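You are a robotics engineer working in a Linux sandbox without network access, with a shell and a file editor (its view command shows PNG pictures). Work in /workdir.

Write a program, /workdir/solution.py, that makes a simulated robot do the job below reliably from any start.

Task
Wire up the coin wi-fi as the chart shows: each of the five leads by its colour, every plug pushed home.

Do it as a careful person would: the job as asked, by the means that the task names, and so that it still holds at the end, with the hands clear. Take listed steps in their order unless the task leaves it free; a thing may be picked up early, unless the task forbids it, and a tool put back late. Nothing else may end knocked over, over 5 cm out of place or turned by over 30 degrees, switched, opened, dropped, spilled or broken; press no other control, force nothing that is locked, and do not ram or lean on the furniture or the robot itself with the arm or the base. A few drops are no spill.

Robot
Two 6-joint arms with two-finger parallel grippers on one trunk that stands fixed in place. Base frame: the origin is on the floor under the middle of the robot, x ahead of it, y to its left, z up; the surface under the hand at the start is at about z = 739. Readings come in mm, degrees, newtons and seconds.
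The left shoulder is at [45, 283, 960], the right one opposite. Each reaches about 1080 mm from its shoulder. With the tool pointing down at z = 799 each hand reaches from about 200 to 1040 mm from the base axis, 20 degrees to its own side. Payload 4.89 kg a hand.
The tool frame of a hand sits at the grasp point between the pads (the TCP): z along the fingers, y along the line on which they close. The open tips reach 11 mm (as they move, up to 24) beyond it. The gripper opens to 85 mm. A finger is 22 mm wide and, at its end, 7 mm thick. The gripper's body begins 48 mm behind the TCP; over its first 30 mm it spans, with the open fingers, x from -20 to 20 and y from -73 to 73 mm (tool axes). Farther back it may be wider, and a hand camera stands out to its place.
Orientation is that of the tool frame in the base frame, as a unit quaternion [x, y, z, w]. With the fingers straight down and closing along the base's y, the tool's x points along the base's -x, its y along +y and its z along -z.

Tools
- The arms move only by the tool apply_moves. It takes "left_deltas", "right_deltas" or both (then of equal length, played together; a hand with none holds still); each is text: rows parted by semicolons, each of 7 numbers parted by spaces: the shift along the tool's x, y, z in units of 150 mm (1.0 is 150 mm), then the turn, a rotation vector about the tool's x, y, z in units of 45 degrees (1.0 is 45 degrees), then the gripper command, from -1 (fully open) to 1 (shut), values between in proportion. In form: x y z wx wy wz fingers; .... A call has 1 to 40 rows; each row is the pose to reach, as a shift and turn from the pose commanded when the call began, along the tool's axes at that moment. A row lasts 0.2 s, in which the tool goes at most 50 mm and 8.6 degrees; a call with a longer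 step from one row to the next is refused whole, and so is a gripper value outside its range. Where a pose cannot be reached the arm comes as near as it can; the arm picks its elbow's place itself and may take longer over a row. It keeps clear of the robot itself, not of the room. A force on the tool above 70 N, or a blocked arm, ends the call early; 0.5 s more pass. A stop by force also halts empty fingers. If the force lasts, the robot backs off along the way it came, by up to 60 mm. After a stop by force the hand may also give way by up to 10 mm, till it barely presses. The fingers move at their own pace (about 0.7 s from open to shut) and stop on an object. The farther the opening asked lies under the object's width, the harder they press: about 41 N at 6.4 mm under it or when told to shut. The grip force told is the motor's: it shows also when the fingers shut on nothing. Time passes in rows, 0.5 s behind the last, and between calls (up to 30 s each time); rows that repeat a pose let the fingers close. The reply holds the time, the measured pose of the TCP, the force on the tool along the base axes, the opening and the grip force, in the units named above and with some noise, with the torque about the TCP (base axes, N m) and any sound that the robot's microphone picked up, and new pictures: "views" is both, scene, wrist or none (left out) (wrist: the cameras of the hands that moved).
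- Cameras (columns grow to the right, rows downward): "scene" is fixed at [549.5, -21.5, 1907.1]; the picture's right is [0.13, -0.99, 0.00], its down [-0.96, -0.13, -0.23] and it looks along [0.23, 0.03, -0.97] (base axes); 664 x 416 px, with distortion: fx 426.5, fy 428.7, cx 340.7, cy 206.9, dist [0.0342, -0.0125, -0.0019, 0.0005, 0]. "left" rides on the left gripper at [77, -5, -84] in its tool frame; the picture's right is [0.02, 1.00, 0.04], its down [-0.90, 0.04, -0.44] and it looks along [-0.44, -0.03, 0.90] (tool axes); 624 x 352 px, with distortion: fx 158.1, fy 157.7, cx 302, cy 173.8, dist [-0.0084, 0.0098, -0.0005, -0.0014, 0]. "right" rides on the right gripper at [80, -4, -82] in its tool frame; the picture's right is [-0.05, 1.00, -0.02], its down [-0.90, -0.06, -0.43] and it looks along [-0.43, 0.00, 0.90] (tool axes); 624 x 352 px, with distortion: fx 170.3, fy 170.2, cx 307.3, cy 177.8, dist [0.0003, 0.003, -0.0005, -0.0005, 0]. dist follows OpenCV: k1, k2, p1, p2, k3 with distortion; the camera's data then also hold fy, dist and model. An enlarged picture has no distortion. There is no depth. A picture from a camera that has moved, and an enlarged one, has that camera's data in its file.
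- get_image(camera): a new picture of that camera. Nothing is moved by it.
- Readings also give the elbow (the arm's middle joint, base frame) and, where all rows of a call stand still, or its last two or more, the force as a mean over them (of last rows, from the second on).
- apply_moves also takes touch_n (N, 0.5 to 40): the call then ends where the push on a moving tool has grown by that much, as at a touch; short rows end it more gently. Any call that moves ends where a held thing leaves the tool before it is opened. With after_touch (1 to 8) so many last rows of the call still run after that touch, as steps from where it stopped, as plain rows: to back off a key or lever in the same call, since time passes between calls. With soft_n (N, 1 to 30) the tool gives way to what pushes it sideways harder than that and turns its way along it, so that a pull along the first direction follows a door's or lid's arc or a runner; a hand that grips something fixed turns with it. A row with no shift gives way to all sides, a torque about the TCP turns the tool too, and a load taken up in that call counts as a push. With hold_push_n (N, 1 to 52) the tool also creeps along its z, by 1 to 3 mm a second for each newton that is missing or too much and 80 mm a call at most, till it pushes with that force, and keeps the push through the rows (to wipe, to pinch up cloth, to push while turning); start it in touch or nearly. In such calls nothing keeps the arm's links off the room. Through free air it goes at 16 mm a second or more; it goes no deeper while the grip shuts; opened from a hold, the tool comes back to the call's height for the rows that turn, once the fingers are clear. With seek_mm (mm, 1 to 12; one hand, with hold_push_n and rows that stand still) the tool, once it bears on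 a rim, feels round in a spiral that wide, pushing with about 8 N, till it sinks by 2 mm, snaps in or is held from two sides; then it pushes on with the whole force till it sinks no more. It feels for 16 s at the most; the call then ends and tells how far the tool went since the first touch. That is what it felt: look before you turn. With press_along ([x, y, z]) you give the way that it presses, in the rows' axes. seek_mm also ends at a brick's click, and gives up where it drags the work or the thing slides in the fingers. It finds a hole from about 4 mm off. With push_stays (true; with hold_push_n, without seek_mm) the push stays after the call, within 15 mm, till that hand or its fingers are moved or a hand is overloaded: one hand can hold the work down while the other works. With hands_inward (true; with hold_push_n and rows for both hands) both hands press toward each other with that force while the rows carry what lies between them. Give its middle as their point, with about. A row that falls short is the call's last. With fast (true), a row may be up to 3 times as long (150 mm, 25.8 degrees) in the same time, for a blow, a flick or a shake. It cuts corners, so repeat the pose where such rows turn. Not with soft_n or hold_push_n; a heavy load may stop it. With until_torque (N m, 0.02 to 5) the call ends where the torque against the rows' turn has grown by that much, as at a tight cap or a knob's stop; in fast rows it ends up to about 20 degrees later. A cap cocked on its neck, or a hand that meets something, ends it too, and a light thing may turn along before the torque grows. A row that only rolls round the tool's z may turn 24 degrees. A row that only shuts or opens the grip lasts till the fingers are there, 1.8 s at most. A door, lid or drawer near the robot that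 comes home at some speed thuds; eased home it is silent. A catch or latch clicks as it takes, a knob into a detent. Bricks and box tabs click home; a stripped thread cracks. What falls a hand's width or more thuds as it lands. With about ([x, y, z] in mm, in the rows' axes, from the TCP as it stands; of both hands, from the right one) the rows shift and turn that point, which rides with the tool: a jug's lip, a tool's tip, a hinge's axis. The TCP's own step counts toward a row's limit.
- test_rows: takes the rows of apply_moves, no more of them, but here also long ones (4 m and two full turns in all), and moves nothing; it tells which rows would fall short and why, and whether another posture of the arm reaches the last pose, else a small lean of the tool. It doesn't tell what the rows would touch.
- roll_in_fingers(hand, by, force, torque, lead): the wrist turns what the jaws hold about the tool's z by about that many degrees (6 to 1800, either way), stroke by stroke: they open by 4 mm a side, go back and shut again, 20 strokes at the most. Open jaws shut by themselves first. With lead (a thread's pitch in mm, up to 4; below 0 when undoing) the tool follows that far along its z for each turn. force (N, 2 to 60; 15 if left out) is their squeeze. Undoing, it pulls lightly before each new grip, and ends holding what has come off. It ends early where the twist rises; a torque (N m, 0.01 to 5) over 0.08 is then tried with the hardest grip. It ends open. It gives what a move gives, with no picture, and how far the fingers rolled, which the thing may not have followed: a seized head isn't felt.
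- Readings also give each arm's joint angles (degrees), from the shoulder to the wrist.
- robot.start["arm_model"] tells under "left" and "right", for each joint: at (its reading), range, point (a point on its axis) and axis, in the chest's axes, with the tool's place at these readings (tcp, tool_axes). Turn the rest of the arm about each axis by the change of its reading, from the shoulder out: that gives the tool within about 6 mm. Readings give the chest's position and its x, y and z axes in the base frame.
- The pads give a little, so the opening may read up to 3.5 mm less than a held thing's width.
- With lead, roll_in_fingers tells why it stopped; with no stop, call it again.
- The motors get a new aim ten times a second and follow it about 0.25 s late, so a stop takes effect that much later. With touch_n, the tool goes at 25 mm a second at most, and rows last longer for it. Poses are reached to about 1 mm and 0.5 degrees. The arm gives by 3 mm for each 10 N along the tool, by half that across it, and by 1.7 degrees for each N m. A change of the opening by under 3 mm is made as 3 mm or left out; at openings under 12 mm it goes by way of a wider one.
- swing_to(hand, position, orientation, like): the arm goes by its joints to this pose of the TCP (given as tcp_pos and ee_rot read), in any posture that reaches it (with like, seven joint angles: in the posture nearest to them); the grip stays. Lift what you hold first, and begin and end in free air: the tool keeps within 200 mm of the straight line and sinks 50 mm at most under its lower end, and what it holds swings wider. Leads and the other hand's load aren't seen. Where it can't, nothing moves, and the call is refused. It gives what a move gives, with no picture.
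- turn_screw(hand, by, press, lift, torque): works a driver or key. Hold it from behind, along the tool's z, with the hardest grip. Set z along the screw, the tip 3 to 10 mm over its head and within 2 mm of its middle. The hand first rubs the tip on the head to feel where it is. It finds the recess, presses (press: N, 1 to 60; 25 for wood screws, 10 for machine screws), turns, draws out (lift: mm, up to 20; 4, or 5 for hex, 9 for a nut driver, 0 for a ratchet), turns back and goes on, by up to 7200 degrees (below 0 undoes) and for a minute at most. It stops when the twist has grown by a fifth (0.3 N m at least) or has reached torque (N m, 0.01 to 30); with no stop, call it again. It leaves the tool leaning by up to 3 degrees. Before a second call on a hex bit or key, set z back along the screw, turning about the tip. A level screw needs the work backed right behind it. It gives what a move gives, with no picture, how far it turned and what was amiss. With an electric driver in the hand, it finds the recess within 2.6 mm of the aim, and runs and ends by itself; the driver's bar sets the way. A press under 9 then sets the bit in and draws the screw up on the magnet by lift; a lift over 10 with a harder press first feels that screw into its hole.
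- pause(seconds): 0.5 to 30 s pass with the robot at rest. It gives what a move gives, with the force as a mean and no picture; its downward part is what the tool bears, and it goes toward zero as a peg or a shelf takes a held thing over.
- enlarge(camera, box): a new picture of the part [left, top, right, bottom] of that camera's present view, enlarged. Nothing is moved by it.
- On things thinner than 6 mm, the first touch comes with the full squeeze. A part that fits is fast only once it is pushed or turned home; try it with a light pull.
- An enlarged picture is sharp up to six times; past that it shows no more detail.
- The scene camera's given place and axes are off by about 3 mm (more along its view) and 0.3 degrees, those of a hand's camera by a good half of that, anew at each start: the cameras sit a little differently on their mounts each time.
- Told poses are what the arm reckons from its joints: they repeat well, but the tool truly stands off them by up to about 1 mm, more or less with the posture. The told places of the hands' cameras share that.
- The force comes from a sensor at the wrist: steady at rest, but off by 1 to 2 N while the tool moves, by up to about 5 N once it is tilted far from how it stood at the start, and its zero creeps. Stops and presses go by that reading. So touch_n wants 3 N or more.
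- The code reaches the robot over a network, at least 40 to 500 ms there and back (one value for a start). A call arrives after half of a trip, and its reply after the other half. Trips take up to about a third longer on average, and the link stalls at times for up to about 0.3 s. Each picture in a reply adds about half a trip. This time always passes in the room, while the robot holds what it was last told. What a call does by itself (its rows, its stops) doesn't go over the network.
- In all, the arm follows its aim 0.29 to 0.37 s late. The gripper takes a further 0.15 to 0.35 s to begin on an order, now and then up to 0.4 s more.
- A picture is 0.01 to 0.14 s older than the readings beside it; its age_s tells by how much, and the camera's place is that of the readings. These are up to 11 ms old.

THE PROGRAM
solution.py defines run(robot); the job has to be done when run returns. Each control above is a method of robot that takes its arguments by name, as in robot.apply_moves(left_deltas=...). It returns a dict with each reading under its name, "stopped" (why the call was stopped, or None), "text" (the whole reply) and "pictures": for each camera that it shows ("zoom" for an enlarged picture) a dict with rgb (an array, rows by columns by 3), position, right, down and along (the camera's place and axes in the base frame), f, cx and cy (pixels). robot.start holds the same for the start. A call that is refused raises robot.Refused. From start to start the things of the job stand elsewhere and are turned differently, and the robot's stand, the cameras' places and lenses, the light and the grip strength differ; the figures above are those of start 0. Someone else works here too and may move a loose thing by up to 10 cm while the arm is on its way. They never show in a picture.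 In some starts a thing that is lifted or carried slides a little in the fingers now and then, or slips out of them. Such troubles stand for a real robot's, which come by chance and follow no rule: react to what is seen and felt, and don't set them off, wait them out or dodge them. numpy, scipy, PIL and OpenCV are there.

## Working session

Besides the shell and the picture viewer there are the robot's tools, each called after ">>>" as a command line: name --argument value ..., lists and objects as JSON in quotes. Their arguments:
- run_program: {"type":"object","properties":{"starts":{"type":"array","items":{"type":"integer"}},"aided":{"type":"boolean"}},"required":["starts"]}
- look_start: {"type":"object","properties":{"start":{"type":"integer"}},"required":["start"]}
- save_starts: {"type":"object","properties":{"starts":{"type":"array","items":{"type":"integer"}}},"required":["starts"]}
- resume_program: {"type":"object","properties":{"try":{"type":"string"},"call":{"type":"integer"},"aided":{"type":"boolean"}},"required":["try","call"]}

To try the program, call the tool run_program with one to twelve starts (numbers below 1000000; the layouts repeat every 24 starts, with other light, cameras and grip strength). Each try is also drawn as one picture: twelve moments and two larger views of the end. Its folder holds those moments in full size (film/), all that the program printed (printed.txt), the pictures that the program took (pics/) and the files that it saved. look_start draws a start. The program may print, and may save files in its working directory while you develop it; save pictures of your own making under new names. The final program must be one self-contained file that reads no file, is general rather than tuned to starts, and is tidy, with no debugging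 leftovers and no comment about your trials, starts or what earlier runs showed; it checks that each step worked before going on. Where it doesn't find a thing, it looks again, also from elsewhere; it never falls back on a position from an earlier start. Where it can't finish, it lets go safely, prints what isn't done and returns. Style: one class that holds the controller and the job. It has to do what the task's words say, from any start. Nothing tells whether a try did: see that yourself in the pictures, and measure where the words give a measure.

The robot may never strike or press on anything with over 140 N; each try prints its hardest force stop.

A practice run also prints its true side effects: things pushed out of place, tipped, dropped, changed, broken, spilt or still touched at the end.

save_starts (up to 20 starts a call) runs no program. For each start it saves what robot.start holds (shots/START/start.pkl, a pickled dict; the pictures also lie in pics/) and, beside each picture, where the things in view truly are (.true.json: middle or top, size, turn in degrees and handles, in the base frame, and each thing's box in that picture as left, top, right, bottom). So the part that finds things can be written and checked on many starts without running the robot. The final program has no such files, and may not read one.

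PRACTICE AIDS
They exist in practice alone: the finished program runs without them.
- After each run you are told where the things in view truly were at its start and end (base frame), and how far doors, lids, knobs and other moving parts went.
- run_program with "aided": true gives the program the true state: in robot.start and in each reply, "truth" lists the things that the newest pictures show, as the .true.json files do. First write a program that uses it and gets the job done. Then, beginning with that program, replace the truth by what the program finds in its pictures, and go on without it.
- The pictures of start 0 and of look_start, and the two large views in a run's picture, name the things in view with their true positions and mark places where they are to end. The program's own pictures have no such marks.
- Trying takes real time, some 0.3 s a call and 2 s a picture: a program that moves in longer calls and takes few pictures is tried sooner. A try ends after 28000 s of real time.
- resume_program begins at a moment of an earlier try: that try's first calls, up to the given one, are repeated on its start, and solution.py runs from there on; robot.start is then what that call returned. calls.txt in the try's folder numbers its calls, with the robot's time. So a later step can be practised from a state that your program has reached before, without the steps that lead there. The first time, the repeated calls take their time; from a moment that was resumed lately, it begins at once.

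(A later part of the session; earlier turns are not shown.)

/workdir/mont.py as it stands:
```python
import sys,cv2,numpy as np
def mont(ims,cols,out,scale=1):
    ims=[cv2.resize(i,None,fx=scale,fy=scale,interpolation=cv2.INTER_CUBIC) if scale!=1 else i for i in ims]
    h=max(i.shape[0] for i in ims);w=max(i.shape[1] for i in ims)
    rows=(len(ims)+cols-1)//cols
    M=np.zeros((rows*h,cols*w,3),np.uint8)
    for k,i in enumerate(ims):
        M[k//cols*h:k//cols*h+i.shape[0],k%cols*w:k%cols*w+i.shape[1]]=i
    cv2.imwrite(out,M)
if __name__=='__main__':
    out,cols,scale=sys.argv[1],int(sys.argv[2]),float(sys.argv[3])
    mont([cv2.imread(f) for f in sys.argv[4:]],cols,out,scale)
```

View /workdir/v/a.png

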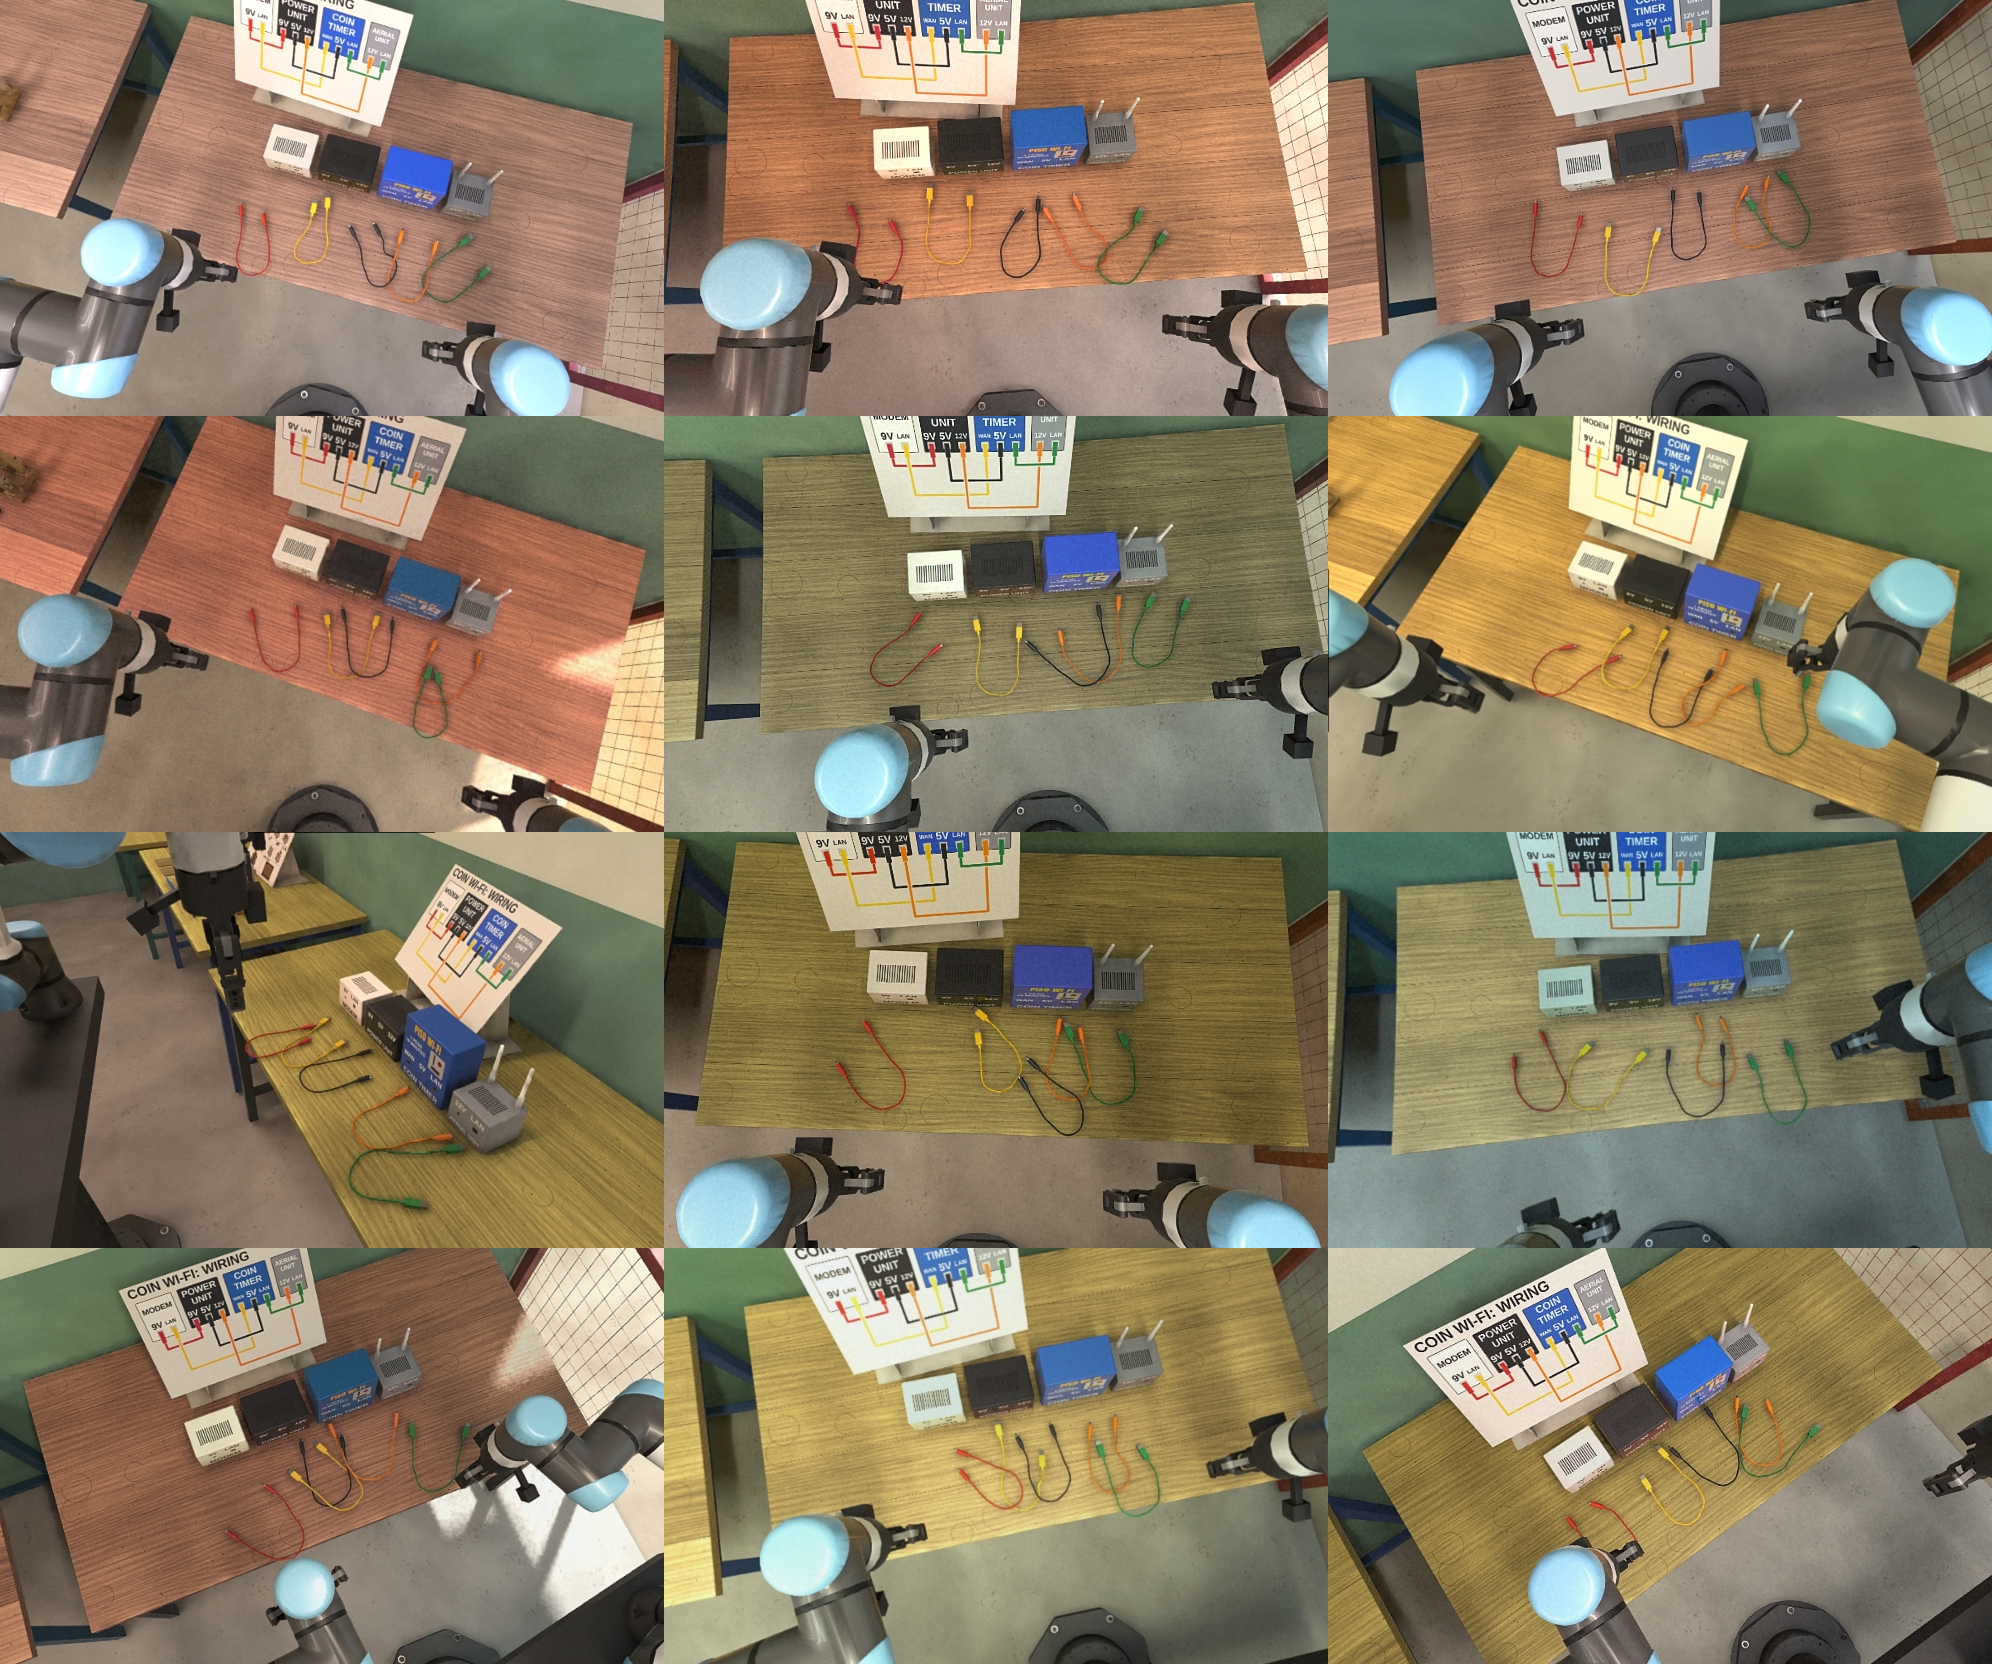

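View /workdir/v/b.png

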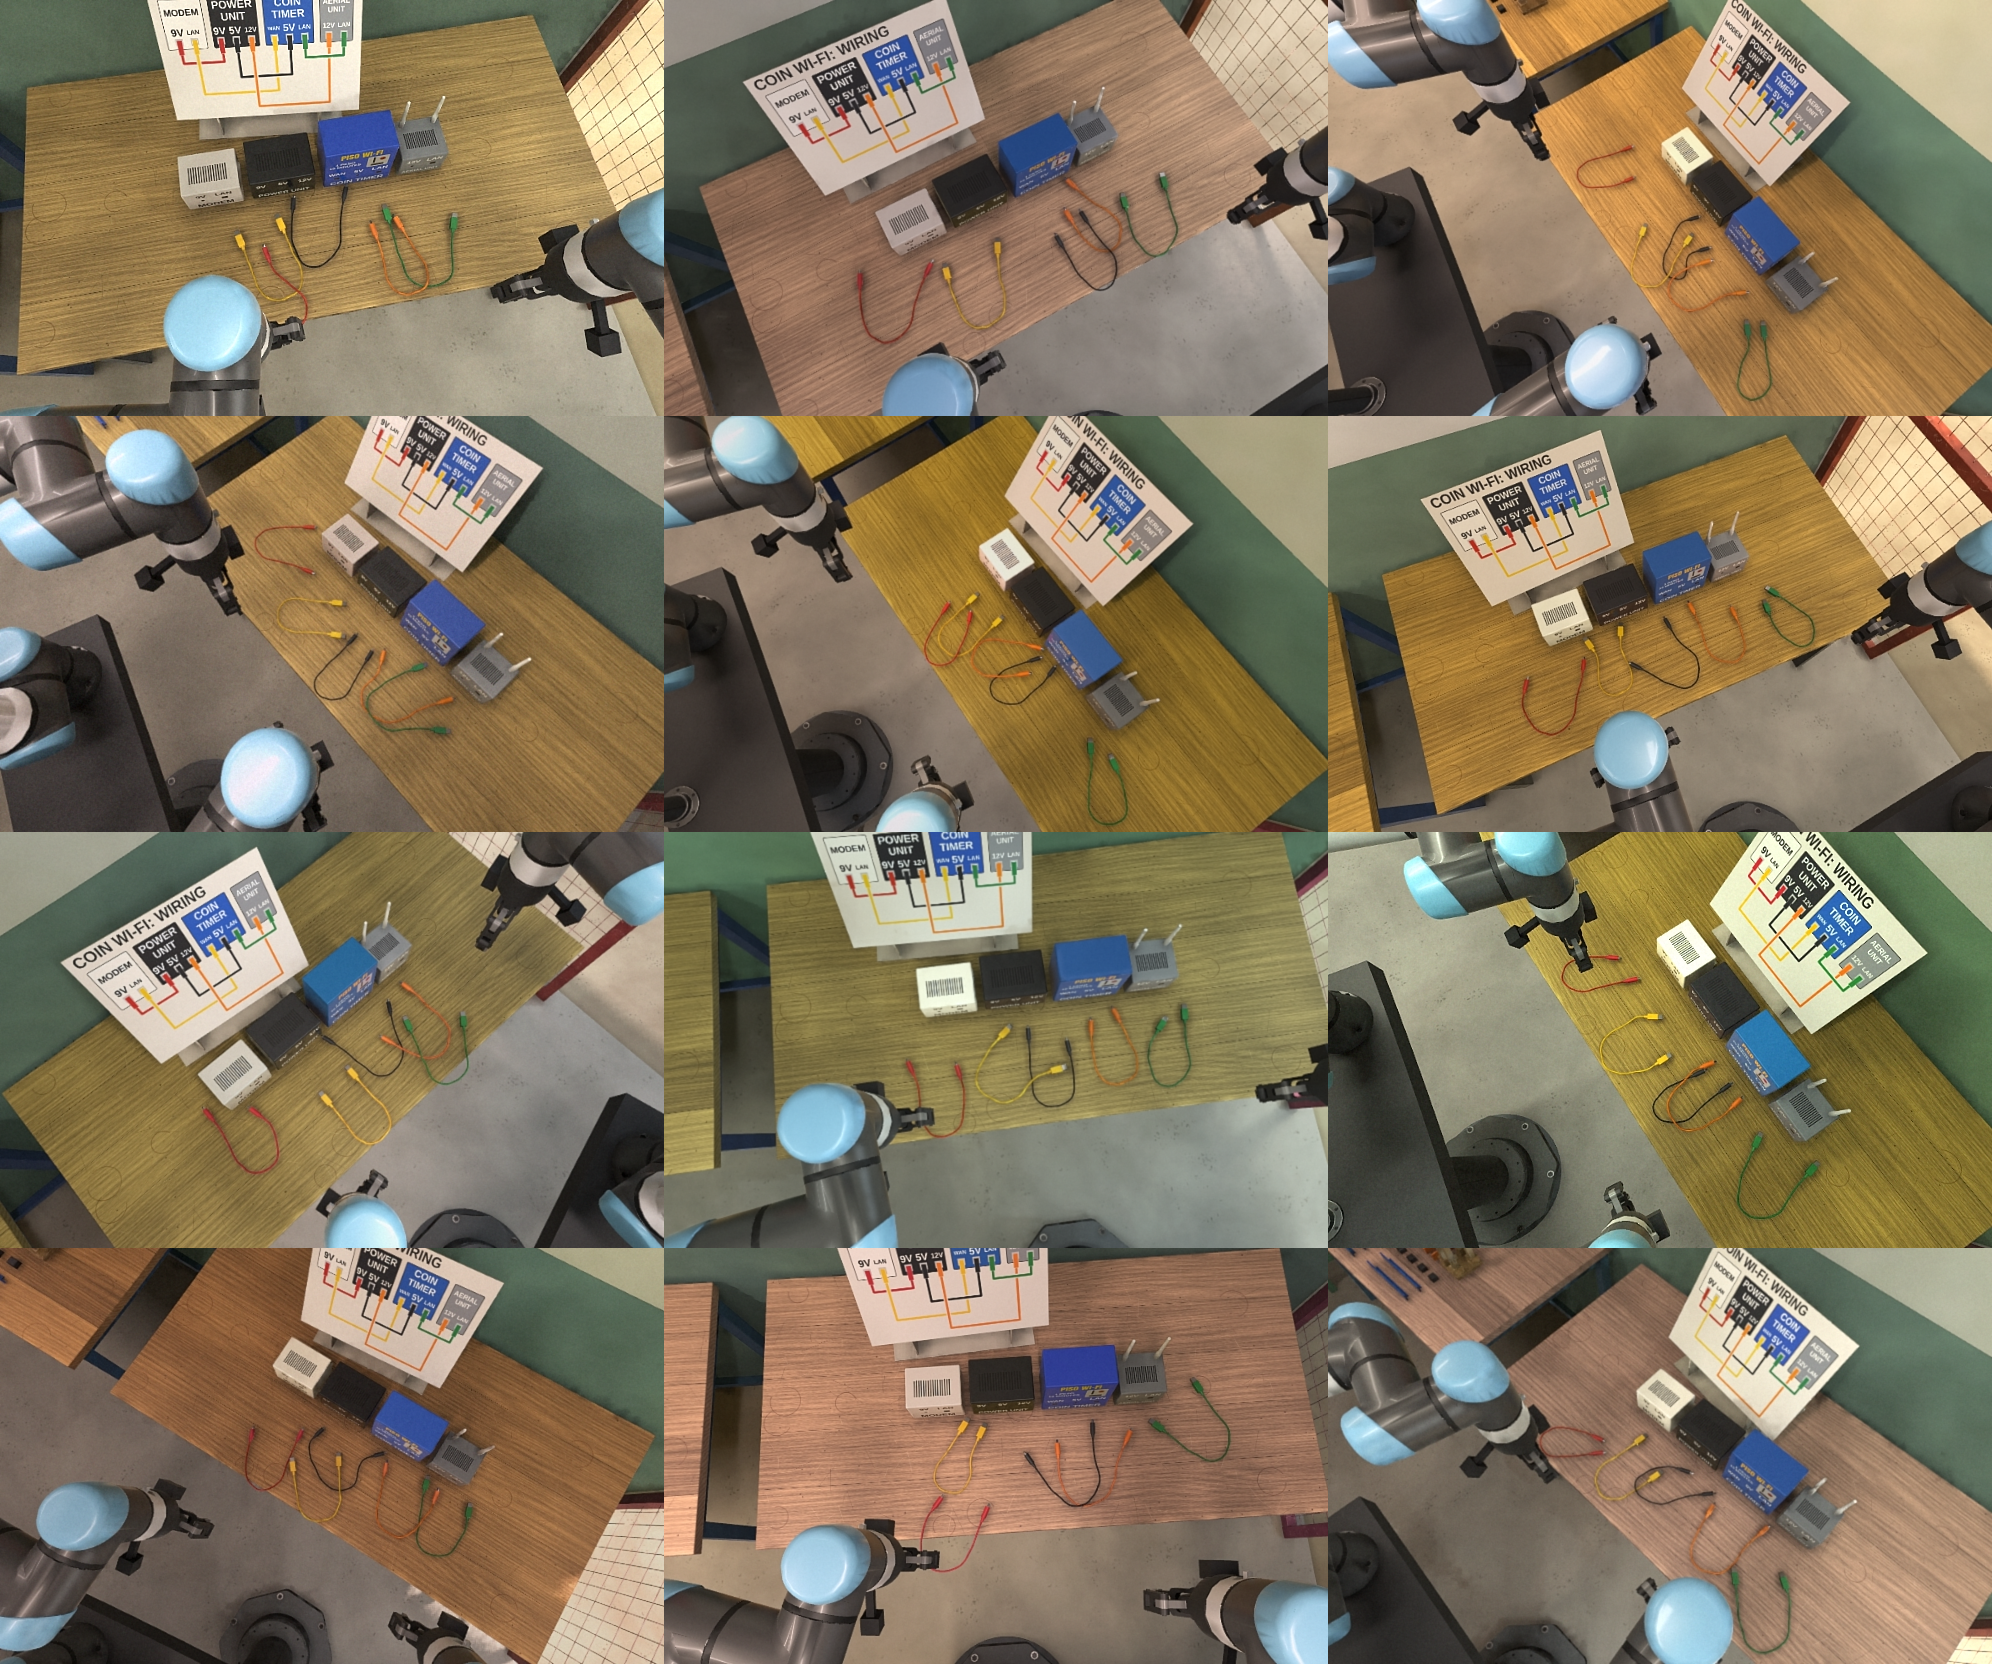

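```bash
cd /workdir; python3 -c "
import json,pickle,numpy as np
for i in range(24):
    d=pickle.load(open(f'shots/{i}/start.pkl','rb'))
    T={}
    for c in ['scene','left','right']:
        for t in json.load(open(f'shots/{i}/pics/000_{c}.true.json'))['things']:
            T[(t['name'],tuple(t['centre']))]=t
    print(i,d['pictures']['scene']['position'],d['pictures']['scene']['f'],d['left_tcp_pos'],d['right_tcp_pos'],d['pictures']['left']['f'],d['pictures']['right']['f'], set(k[0] for k in T if 'plug' not in k[0] and 'lead' not in k[0]))
    print('   ',' '.join(f\"{t['name'][0]}({t['centre'][0]:.0f},{t['centre'][1]:.0f},{t['centre'][2]:.0f}|{t.get('yaw'):.0f},{t.get('tilt')})\" for k,t in T.items() if 'plug' in k[0]))
"
```

```text
0 [ 549.5  -21.5 1907.1] 426.5 [583.4, 229.0, 1145.3] [507.0, -239.0, 1121.6] 158.1 170.3 set()
    r(779,286,745|-77,90) r(764,218,745|-69,90) y(812,86,745|-95,90) y(832,50,745|-86,90) b(760,-29,745|-55,90) b(776,-95,746|-55,88) o(765,-162,746|-99,88) o(748,-258,745|-101,90) g(776,-339,745|-137,90) g(696,-392,745|-129,90)
1 [ 526.   120.4 1869.4] 466.4 [522.0, 330.9, 1182.5] [531.3, -177.9, 1152.5] 169.4 152.1 set()
    r(700,506,751|-57,90) r(675,402,751|-51,90) y(769,327,751|-84,90) y(763,227,751|-81,90) b(740,102,751|-116,90) b(774,60,751|-86,90) o(755,34,751|-52,90) o(793,-33,751|-62,90) g(778,-183,751|-107,90) g(729,-239,751|-118,90)
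2 [ 626.8   72.9 1840.8] 418.4 [557.9, 284.6, 1186.1] [520.6, -207.0, 1106.8] 176.4 181.3 set()
    r(830,404,740|-99,90) r(779,291,740|-112,90) y(739,220,740|-106,90) y(708,95,740|-117,90) b(808,35,740|-100,90) b(791,-33,740|-93,90) o(791,-155,740|-126,90) o(803,-217,740|-113,90) g(752,-166,740|-68,89) g(812,-264,740|-57,90)
3 [ 612.7   67.4 1850.8] 404.4 [620.3, 362.2, 1154.9] [507.6, -238.1, 1104.2] 152.6 176.6 set()
    r(781,357,742|-62,90) r(818,237,742|-69,90) y(816,148,742|-69,90) y(843,13,742|-95,90) b(841,107,742|-66,90) b(839,-33,742|-82,90) o(811,-155,742|-104,90) o(802,-281,742|-89,90) g(731,-154,742|-99,89) g(724,-182,742|-65,89)
4 [ 609.2   99.8 1853.6] 449.0 [555.3, 242.0, 1138.4] [594.2, -285.0, 1098.4] 178.8 279.5 set()
    r(823,321,740|-128,90) r(740,277,740|-146,90) y(793,172,740|-82,90) y(767,69,740|-98,90) b(729,41,740|-48,90) b(804,-136,740|-87,90) o(747,-34,740|-84,90) o(823,-187,740|-100,90) g(817,-264,740|-123,90) g(800,-348,740|-117,90)
5 [ 353.  -256.8 1836.1] 451.8 [461.4, 109.7, 1166.1] [625.8, -461.5, 1137.1] 182.8 207.8 set()
    r(717,85,751|-157,90) r(709,-37,751|-142,90) y(787,-50,751|-120,89) y(800,-147,751|-106,90) b(742,-162,751|-100,90) b(715,-280,751|-109,90) o(771,-310,751|-99,90) o(695,-358,751|-138,90) g(706,-402,751|-73,90) g(747,-521,751|-98,90)
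6 [ 474.  -762.  1468.7] 434.5 [582.6, 180.3, 1133.9] [500.1, -254.0, 1173.8] 171.3 175.5 set()
    r(712,175,751|-90,90) r(686,115,752|-70,89) y(760,184,751|-57,90) y(770,76,751|-64,90) b(820,26,751|-85,90) b(781,-63,751|-84,90) o(852,-131,751|-71,90) o(877,-277,751|-101,90) g(880,-309,751|-99,90) g(749,-393,751|-117,90)
7 [ 585.9  -12.  1825.3] 473.8 [525.4, 193.7, 1130.3] [504.6, -244.1, 1122.3] 206.2 149.6 set()
    r(727,319,742|-55,90) r(828,266,742|-54,90) y(806,8,742|-80,90) y(862,3,742|-39,90) b(704,-98,743|-58,91) b(749,-120,743|-43,89) o(841,-180,742|-100,90) o(821,-232,742|-79,90) g(825,-204,742|-69,90) g(810,-328,742|-63,90)
8 [ 548.7  -72.3 1816.1] 432.7 [467.6, 77.4, 1176.7] [585.2, -424.4, 1163.0] 199.9 217.5 set()
    r(836,205,739|-102,90) r(878,121,739|-81,90) y(813,26,739|-153,90) y(753,-102,739|-152,90) b(735,-167,739|-114,90) b(705,-302,740|-107,90) o(796,-270,739|-92,90) o(768,-328,739|-88,90) g(651,-363,739|-84,90) g(655,-461,739|-93,90)
9 [ 450.7  256.3 2164.2] 565.7 [502.6, 248.0, 1156.4] [533.4, -172.5, 1096.8] 196.0 203.0 set()
    r(752,329,754|-65,90) r(806,189,754|-67,90) y(799,115,755|-70,89) y(829,19,754|-74,90) b(858,60,754|-110,90) b(814,-38,754|-111,90) o(860,-33,755|-101,89) o(796,-193,754|-129,90) g(746,-211,754|-121,90) g(671,-329,754|-140,90)
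10 [ 599.   155.3 1864.6] 455.8 [622.5, 357.2, 1126.8] [609.5, -232.7, 1119.3] 173.2 176.0 set()
    r(748,243,751|-62,90) r(802,236,751|-34,90) y(837,135,751|-90,90) y(737,49,753|-100,81) b(795,91,751|-78,90) b(804,4,751|-84,90) o(781,-86,751|-108,90) o(785,-152,751|-106,90) g(729,-99,751|-86,90) g(696,-199,751|-72,90)
11 [ 620.3  177.7 1846.4] 447.2 [653.6, 281.3, 1090.5] [485.6, -279.8, 1141.2] 172.3 178.6 set()
    r(813,337,736|-84,90) r(815,263,736|-51,90) y(794,130,736|-91,90) y(837,52,736|-80,90) b(822,26,736|-76,90) b(864,-106,736|-90,90) o(843,-181,736|-128,90) o(792,-248,736|-104,90) g(812,-185,736|-136,89) g(675,-305,736|-167,90)
12 [ 463.   118.  1796.9] 475.1 [527.9, 188.2, 1111.6] [515.9, -218.6, 1124.7] 180.7 167.7 set()
    r(694,239,745|-59,90) r(751,158,745|-81,90) y(794,212,745|-79,90) y(813,114,745|-79,90) b(855,75,745|-106,90) b(856,-51,745|-114,90) o(752,-94,745|-85,90) o(757,-155,745|-75,90) g(783,-134,745|-89,90) g(729,-280,745|-113,90)
13 [ 528.7   96.  1861.5] 467.0 [536.1, 166.2, 1149.3] [542.0, -414.9, 1091.7] 214.6 172.2 set()
    r(864,303,746|-114,90) r(807,148,746|-142,90) y(776,115,746|-103,90) y(770,-23,746|-117,90) b(710,-163,746|-91,90) b(734,-250,746|-90,90) o(756,-218,746|-92,90) o(824,-269,746|-74,90) g(716,-359,746|-109,90) g(713,-478,746|-111,90)
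14 [ 549.8 -279.9 1844.3] 387.1 [525.9, 194.1, 1192.3] [498.2, -255.9, 1149.9] 191.7 170.6 set()
    r(755,337,746|-95,90) r(708,236,746|-93,90) y(667,64,746|-49,90) y(771,-25,746|-63,90) b(820,26,746|-103,90) b(798,-72,746|-103,90) o(782,-107,746|-101,89) o(822,-229,746|-112,90) g(784,-318,746|-27,90) g(820,-342,746|-28,90)
15 [ 522.4  -79.7 1794.1] 409.4 [491.0, 270.4, 1173.7] [471.5, -50.2, 1142.9] 181.8 202.0 set()
    r(776,570,742|-119,90) r(707,440,742|-143,90) y(734,311,742|-124,90) y(687,230,742|-127,90) b(720,201,742|-69,90) b(737,139,742|-60,90) o(768,121,742|-45,90) o(851,-53,742|-102,90) g(836,52,742|-98,90) g(797,-106,742|-123,90)
16 [ 605.7 -184.  1892.1] 418.5 [507.0, 239.2, 1175.6] [510.0, -232.4, 1147.8] 175.1 189.3 set()
    r(673,211,740|-55,90) r(723,156,740|-34,90) y(753,202,740|-70,90) y(788,108,740|-70,90) b(837,-35,740|-97,90) b(863,-85,740|-62,90) o(854,-4,740|-131,90) o(789,-58,740|-107,89) g(861,-306,740|-26,90) g(896,-365,740|-4,90)
17 [ 482.6  209.3 1810.6] 400.5 [519.5, 210.7, 1100.1] [520.2, -294.4, 1098.1] 170.8 162.5 set()
    r(841,389,744|-124,90) r(821,231,744|-120,90) y(867,192,744|-81,90) y(862,97,744|-117,90) b(752,106,744|-55,90) b(823,-32,744|-90,90) o(833,-116,744|-95,90) o(765,-217,744|-98,90) g(733,-309,744|-103,90) g(766,-351,744|-65,90)
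18 [ 616.   -17.9 1826.6] 437.6 [560.4, 13.9, 1094.5] [616.4, -521.8, 1147.4] 177.3 182.6 set()
    r(951,30,745|-105,90) r(859,-37,745|-92,90) y(732,-159,745|-105,90) y(714,-251,745|-105,90) b(814,-290,745|-89,90) b(730,-455,745|-137,90) o(687,-375,746|-88,89) o(723,-530,745|-97,90) g(665,-440,746|-125,89) g(551,-529,745|-146,90)
19 [ 586.4  182.3 1898. ] 473.7 [621.4, 360.3, 1145.6] [590.5, -259.0, 1158.3] 204.5 165.3 set()
    r(767,395,751|-72,90) r(742,280,751|-79,90) y(822,156,751|-140,90) y(714,42,751|-170,88) b(810,99,751|-94,90) b(766,6,751|-86,90) o(808,-57,751|-96,90) o(831,-124,751|-73,90) g(789,-228,751|-131,90) g(809,-290,751|-99,90)
20 [ 626.3 -189.3 1848.4] 432.2 [644.4, 215.2, 1094.5] [540.7, -277.9, 1087.7] 175.0 233.4 set()
    r(730,325,744|-120,90) r(750,243,744|-104,90) y(757,124,744|-118,90) y(731,9,744|-82,90) b(798,-62,744|-91,90) b(842,-125,744|-80,90) o(830,-53,745|-94,87) o(850,-170,744|-72,90) g(850,-273,744|-53,90) g(935,-383,744|-71,90)
21 [ 621.6  -18.5 1846.7] 394.0 [503.0, 247.0, 1108.5] [507.2, -238.4, 1114.0] 171.4 187.9 set()
    r(722,311,748|-77,90) r(778,186,748|-90,90) y(689,164,748|-57,90) y(756,53,749|-63,88) b(808,139,748|-110,90) b(822,-42,748|-140,90) o(794,-75,748|-78,90) o(783,-232,748|-86,90) g(801,-194,748|-80,90) g(781,-328,748|-77,90)
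22 [ 549.9  -23.7 1870.1] 475.3 [536.5, 162.2, 1110.1] [492.4, -266.4, 1183.0] 221.7 186.1 set()
    r(663,165,737|-124,89) r(641,51,737|-111,90) y(852,112,737|-119,90) y(838,67,737|-113,90) b(772,-52,737|-54,90) b(852,-206,737|-89,90) o(799,-120,737|-86,90) o(834,-292,737|-114,90) g(861,-365,737|-38,90) g(966,-468,737|-60,90)
23 [ 497.5 -176.4 1798.7] 411.9 [528.2, 186.9, 1094.8] [525.0, -195.2, 1135.6] 181.6 171.5 set()
    r(717,296,748|-159,90) r(688,262,748|-126,90) y(801,213,748|-94,90) y(758,103,748|-96,90) b(829,61,748|-151,90) b(827,-28,748|-127,90) o(802,-63,748|-75,90) o(864,-194,748|-94,90) g(723,-225,748|-40,90) g(805,-314,748|-30,90)
```

```bash
cd /workdir; cat > base.py <<'E'
import numpy as np, cv2, pickle, os
from scipy.spatial.transform import Rotation as Rot

def toolR(yaw, tilt, roll=0):
    R0 = np.array([[-1.,0,0],[0,1,0],[0,0,-1]])
    return Rot.from_euler('z', yaw, degrees=True).as_matrix() @ Rot.from_euler('x', roll, degrees=True).as_matrix() @ Rot.from_euler('y', -tilt, degrees=True).as_matrix() @ R0

class B:
    def __init__(s, robot):
        s.r = robot; s.last = robot.start; s.grip = {'left': -1., 'right': -1.}; s.n = 0
    def pose(s, h):
        return np.array(s.last[h+'_tcp_pos'], float), Rot.from_quat(s.last[h+'_ee_rot']).as_matrix()
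    def take(s, rep):
        if 'left_tcp_pos' in rep or 'right_tcp_pos' in rep:
            s.last = {**s.last, **rep}
        return rep
    def move(s, h, p=None, R=None, grip=None, step=40, hold=0, **kw):
        p0, R0 = s.pose(h)
        p = p0 if p is None else np.asarray(p, float); R = R0 if R is None else R
        if grip is not None: s.grip[h] = grip
        d = R0.T @ (p - p0); w = Rot.from_matrix(R0.T @ R).as_rotvec(degrees=True)
        n = int(max(1, np.ceil(np.linalg.norm(d)/step), np.ceil(np.linalg.norm(w)/8)))
        rows = [np.r_[d*k/n/150, w*k/n/45, s.grip[h]] for k in range(1, n+1)]
        rows += [rows[-1]]*hold
        txt = '; '.join(' '.join(f'{v:.5f}' for v in r) for r in rows)
        rep = s.take(s.r.apply_moves(**{h+'_deltas': txt}, **kw))
        print(h, 'to', np.round(p,1), 'at', rep[h+'_tcp_pos'], 'F', rep[h+'_ft_force'], 'M', rep[h+'_moment'], 'w', rep[h+'_grip_width'], rep['stopped'], 't', rep['t'])
        return rep
    def save(s, name, pic):
        pickle.dump((pic, {k:v for k,v in s.last.items() if k!='pictures'}), open(name+'.pkl','wb'))
    def zoom(s, cam, box, name=None):
        rep = s.r.enlarge(camera=cam, box=[int(v) for v in box])
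        pic = rep['pictures']['zoom']
        if name: s.save(name, pic)
        return pic
E
cat base.py > solution.py; cat >> solution.py <<'E'

def run(robot):
    b = B(robot)
    print(os.getcwd(), os.listdir('.'), os.path.exists('/workdir/base.py'))
    rep = robot.enlarge(camera='scene', box=[250,110,510,230]); print(rep['text']); print({k:(v if k!='rgb' else v.shape) for k,v in rep['pictures']['zoom'].items()}); print(rep.keys())
    rep = robot.enlarge(camera='scene', box=[230,185,340,255]); print({k:(v if k!='rgb' else v.shape) for k,v in rep['pictures']['zoom'].items()})
    rep = robot.enlarge(camera='scene', box=[420,220,500,300]); print({k:(v if k!='rgb' else v.shape) for k,v in rep['pictures']['zoom'].items()})
    rep = b.move('right', [780,-200,860], toolR(0,30), views='both'); print(rep['text'])
    rep = robot.enlarge(camera='right', box=[157,90,457,260]); print({k:(v if k!='rgb' else v.shape) for k,v in rep['pictures']['zoom'].items()})
    rep = b.move('right', [800,-50,840], toolR(0,45), views='both'); print(rep['text'])
    rep = robot.enlarge(camera='right', box=[157,90,457,260])
    rep = b.move('right', [800,100,840], toolR(0,45), views='both'); print(rep['text'])
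    rep = robot.enlarge(camera='right', box=[157,90,457,260])
    rep = b.move('right', grip=0.72, hold=4, views='both'); print(rep['text'])
    rep = robot.get_image(camera='right'); print(rep['text'], rep.keys())
E
```

```text
(no output)
```

>>> run_program --starts '[0]' --aided true

```text
start 0: the program ran to its end; ended at 16 s after 11 calls; force stops 0; side effects: none; picture: runs/003_start0/film.png
truly, at the start (base frame, mm): red lead middle [671.0, 235.0, 742.0]; red plug middle [779.0, 286.0, 745.0], turned -77.0 degrees; red plug middle [764.0, 218.0, 745.0], turned -69.0 degrees; yellow lead middle [720.0, 73.0, 742.0]; yellow plug middle [812.0, 86.0, 745.0], turned -95.0 degrees; yellow plug middle [832.0, 50.0, 745.0], turned -86.0 degrees; black lead middle [683.0, -108.0, 745.0]; black plug middle [760.0, -29.0, 745.0], turned -55.0 degrees; black plug middle [776.0, -95.0, 746.0], turned -55.0 degrees; orange lead middle [655.0, -193.0, 744.0]; orange plug middle [765.0, -162.0, 746.0], turned -99.0 degrees; orange plug middle [748.0, -258.0, 745.0], turned -101.0 degrees; green lead middle [665.0, -290.0, 743.0]; green plug middle [776.0, -339.0, 745.0], turned -137.0 degrees; green plug middle [696.0, -392.0, 745.0], turned -129.0 degrees
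truly, at the end (base frame, mm): red lead middle [671.0, 235.0, 742.0]; red plug middle [779.0, 286.0, 745.0], turned -77.0 degrees; red plug middle [764.0, 218.0, 745.0], turned -69.0 degrees; yellow lead middle [720.0, 73.0, 742.0]; yellow plug middle [812.0, 86.0, 745.0], turned -95.0 degrees; yellow plug middle [832.0, 50.0, 745.0], turned -86.0 degrees; black lead middle [683.0, -108.0, 745.0]; black plug middle [760.0, -29.0, 745.0], turned -55.0 degrees; black plug middle [776.0, -95.0, 746.0], turned -55.0 degrees; orange lead middle [655.0, -193.0, 744.0]; orange plug middle [765.0, -162.0, 746.0], turned -99.0 degrees; orange plug middle [748.0, -258.0, 745.0], turned -101.0 degrees; green lead middle [665.0, -290.0, 743.0]; green plug middle [776.0, -339.0, 745.0], turned -137.0 degrees; green plug middle [696.0, -392.0, 745.0], turned -129.0 degrees; wiring chart middle [1173.0, 118.0, 917.0], turned -102.0 degrees
-0.1, 0.5]
left_moment: [0.02, 0.05, 0.0]
left_grip_width: 85.3
left_gripper_force: 0.1
left_joint angles: [6.1, 6.6, 0.0, 82.7, 89.2, 90.0, 6.0]
left_elbow: [108.1, 408.0, 1382.1]
right_tcp_pos: [800.0, -51.2, 839.9]
right_ee_rot: [-0.001, 0.923, 0.0, 0.384]
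right_ft_force: [-0.6, -0.8, 0.1]
right_moment: [0.05, -0.03, 0.01]
right_grip_width: 85.3
right_gripper_force: 0.1
right_joint angles: [21.6, 50.3, 0.0, 87.4, 180.8, 105.1, 15.4]
right_elbow: [361.9, -293.0, 1232.0]
right joints allow a turn about the tool's z of: [160.0, -190.0]
chest position: [-0.1, 0.1, 960.1]
chest axes: [[1.0, 0.0, 0.0], [0.0, 1.0, 0.0], [0.0, 0.0, 1.0]]
right to [800. 100. 840.] at [799.7, 100.4, 839.5] F [-1.0, -1.1, 0.0] M [0.07, -0.08, 0.07] w 85.3 None t 10.5
t: 10.5
left_tcp_pos: [583.2, 229.4, 1145.4]
left_ee_rot: [0.001, 1.0, 0.0, 0.0]
left_ft_force: [-0.1, 0.0, 0.4]
left_moment: [0.0, -0.02, 0.0]
left_grip_width: 85.3
left_gripper_force: 0.0
left_joint angles: [6.1, 6.6, 0.0, 82.7, 89.2, 90.0, 6.0]
left_elbow: [106.7, 407.9, 1382.1]
right_tcp_pos: [799.7, 100.4, 839.5]
right_ee_rot: [0.0, 0.923, -0.001, 0.384]
right_ft_force: [-1.0, -1.1, 0.0]
right_moment: [0.07, -0.08, 0.07]
right_grip_width: 85.3
right_gripper_force: 0.0
right_joint angles: [32.5, 59.4, 0.0, 66.7, 166.4, 112.5, 24.1]
right_elbow: [365.0, -218.0, 1176.9]
right joints allow a turn about the tool's z of: [150.0, -200.0]
chest position: [-0.1, 0.1, 960.1]
chest axes: [[1.0, 0.0001, 0.0], [-0.0001, 1.0, 0.0], [0.0, 0.0, 1.0]]
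right to [799.7 100.4 839.5] at [799.5, 101.2, 839.8] F [-0.8, -1.2, 0.1] M [0.1, -0.07, 0.06] w 12.0 None t 15.2
t: 15.2
left_tcp_pos: [583.2, 229.2, 1145.5]
left_ee_rot: [0.001, 1.0, 0.0, 0.0]
left_ft_force: [0.0, 0.0, 0.3]
left_mean force: [-0.03, 0.04, 0.35]
left_moment: [-0.01, 0.0, 0.0]
left_grip_width: 85.3
left_gripper_force: 0.2
left_joint angles: [6.1, 6.6, 0.0, 82.7, 89.2, 90.0, 6.0]
left_elbow: [108.1, 407.9, 1381.9]
right_tcp_pos: [799.5, 101.2, 839.8]
right_ee_rot: [-0.001, 0.923, 0.0, 0.384]
right_ft_force: [-0.8, -1.2, 0.1]
right_mean force: [-0.84, -1.27, 0.0]
right_moment: [0.1, -0.07, 0.06]
right_grip_width: 12.0
right_gripper_force: 0.1
right_joint angles: [32.5, 59.4, 0.0, 66.7, 166.5, 112.4, 24.1]
right_elbow: [364.9, -217.1, 1176.0]
right joints allow a turn about the tool's z of: [150.0, -200.0]
chest position: [-0.1, 0.1, 960.1]
chest axes: [[1.0, 0.0, 0.0], [0.0, 1.0, 0.0], [0.0, 0.0, 1.0]]
taken dict_keys(['stopped', 'text', 'taken', 'truth', 'pictures'])
```

```bash
cd /workdir; ls -R runs/003_start0; head -c 2500 runs/003_start0/printed.txt; cat runs/003_start0/calls.txt | cut -c1-200
```

```text
runs/003_start0:
calls.txt
film
film.png
pics
printed.txt
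solution.py

runs/003_start0/film:
00_0s.png
01_0s.png
02_4s.png
03_4s.png
04_8s.png
05_8s.png
06_11s.png
07_11s.png
08_15s.png
09_15s.png
10_16s.png
11_16s.png

runs/003_start0/pics:
000_left.json
000_left.png
000_right.json
000_right.png
000_scene.json
000_scene.png
001_zoom.json
001_zoom.png
002_zoom.json
002_zoom.png
003_zoom.json
003_zoom.png
004_right.json
004_right.png
004_scene.json
004_scene.png
005_zoom.json
005_zoom.png
006_right.json
006_right.png
006_scene.json
006_scene.png
007_zoom.json
007_zoom.png
008_right.json
008_right.png
008_scene.json
008_scene.png
009_zoom.json
009_zoom.png
010_right.json
010_right.png
010_scene.json
010_scene.png
011_right.json
011_right.png
/workdir/runs/003_start0 ['.link', 'solution.py', 'printed.txt', 'pics'] True
2.56 times; it has an f, cx and cy of its own
{'position': array([ 549.5,  -21.5, 1907.1]), 'right': array([ 0.132 , -0.9912,  0.    ]), 'down': array([-0.9644, -0.1284, -0.2312]), 'along': array([ 0.2292,  0.0305, -0.9729]), 'f': 1093.4, 'cx': 232.1, 'cy': 301.1, 'age_s': 0.029, 'rgb': (415, 664, 3)}
dict_keys(['stopped', 'text', '2.56 times; it has an f, cx and cy of its own', 'truth', 'pictures'])
{'position': array([ 549.5,  -21.5, 1907.1]), 'right': array([ 0.132 , -0.9912,  0.    ]), 'down': array([-0.9644, -0.1284, -0.2312]), 'along': array([ 0.2292,  0.0305, -0.9729]), 'f': 2540.3, 'cx': 663.3, 'cy': 129.7, 'age_s': 0.024, 'rgb': (415, 664, 3)}
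{'position': array([ 549.5,  -21.5, 1907.1]), 'right': array([ 0.132 , -0.9912,  0.    ]), 'down': array([-0.9644, -0.1284, -0.2312]), 'along': array([ 0.2292,  0.0305, -0.9729]), 'f': 2227.9, 'cx': -288.7, 'cy': -68.4, 'age_s': 0.041, 'rgb': (415, 664, 3)}
right to [ 780. -200.  860.] at [779.6, -199.8, 859.7] F [-1.1, -0.6, 0.0] M [0.05, -0.14, 0.01] w 85.3 None t 4.4
t: 4.4
left_tcp_pos: [583.2, 229.4, 1145.4]
left_ee_rot: [0.001, 1.0, 0.0, 0.0]
left_ft_force: [-0.1, 0.3, 0.2]
left_moment: [-0.05, -0.02, 0.0]
left_grip_width: 85.3
left_gripper_force: 0.0
left_joint angles: [6.1, 6.6, 0.0, 82.7, 89.3, 90.0, 6.0]
left_elbow: [108.1, 408.0, 1382.1]
right_tcp_pos: [779.6, -199.8, 859.7]
right_ee_rot: [0.002, 0.967, 0.0, 0.256]
right_ft_force: [-1.1, -0.6, 0.0]
right_moment: [0.05, -0.14, 0.01]
right_grip_width: 85.3
right_gripper_force: 0.1
right_joint angles: [8.1, 37.6, 0.0, 97.1, 164.2, 94.2, 7.2]
right_elbow: [315.9, -375.9, 1296.9]
right joints allow a turn about the tool's z of: [160.0, -180.0]
chest position: [-0.1, 0.2, 960.1]
chest axes: [[1.0, 0.0001, 0.0], [-0.0001, 1.0, -0.0001], [0.0, 0.0001, 1.0]]
{'position': array([ 669.8, -203.5,  890.4]), 'right': array([0.0358, 0.9984, 0.0432]), 'down': array([ 0.5671, -0.056 ,  0.8217]), 'along': array([ 0.8229, -0.0049, -0.5682]), 'f': 350.7, 'cx': 312.1, 'cy': 180.7, 'age_s': 0.043, 'rgb': (350, 624, 3)}
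right to [800. -50. 840.] at [800.0, -51.2, 839.9] F [-0.6, -0.8, 0.1] M [0.05, -0.03, 0.01] w 85.3 None t 7.9
t: 7.9
left_tcp_pos: [583.3, 229.3, 1145.4]
left_ee_rot: [0.001, 1.0, 0.0, 0.0]
left_ft_force: [0.4, -0.1, 0.5]
left_moment: [0.02, 0.05, 0.0]
left_grip_width: 85.3
left_gripper_force: 0.1
left_joint angles: [6.1, 6.6, 0.0, 82.7, 89.2, 90.0, 6.0]
left_elbow: [108.1, 401 0.2 s enlarge
2 0.7 s enlarge
3 1.3 s enlarge
4 4.4 s apply_moves
5 5.1 s enlarge
6 7.9 s apply_moves
7 8.6 s enlarge
8 10.5 s apply_moves
9 11.2 s enlarge
10 15.2 s apply_moves
11 15.9 s get_image
```

```bash
cd /workdir/runs/003_start0/pics; python3 /workdir/mont.py /workdir/v/a.png 3 1 001_zoom.png 002_zoom.png 003_zoom.png 004_right.png 005_zoom.png 007_zoom.png 008_right.png 009_zoom.png 010_right.png
```

```text
(no output)
```

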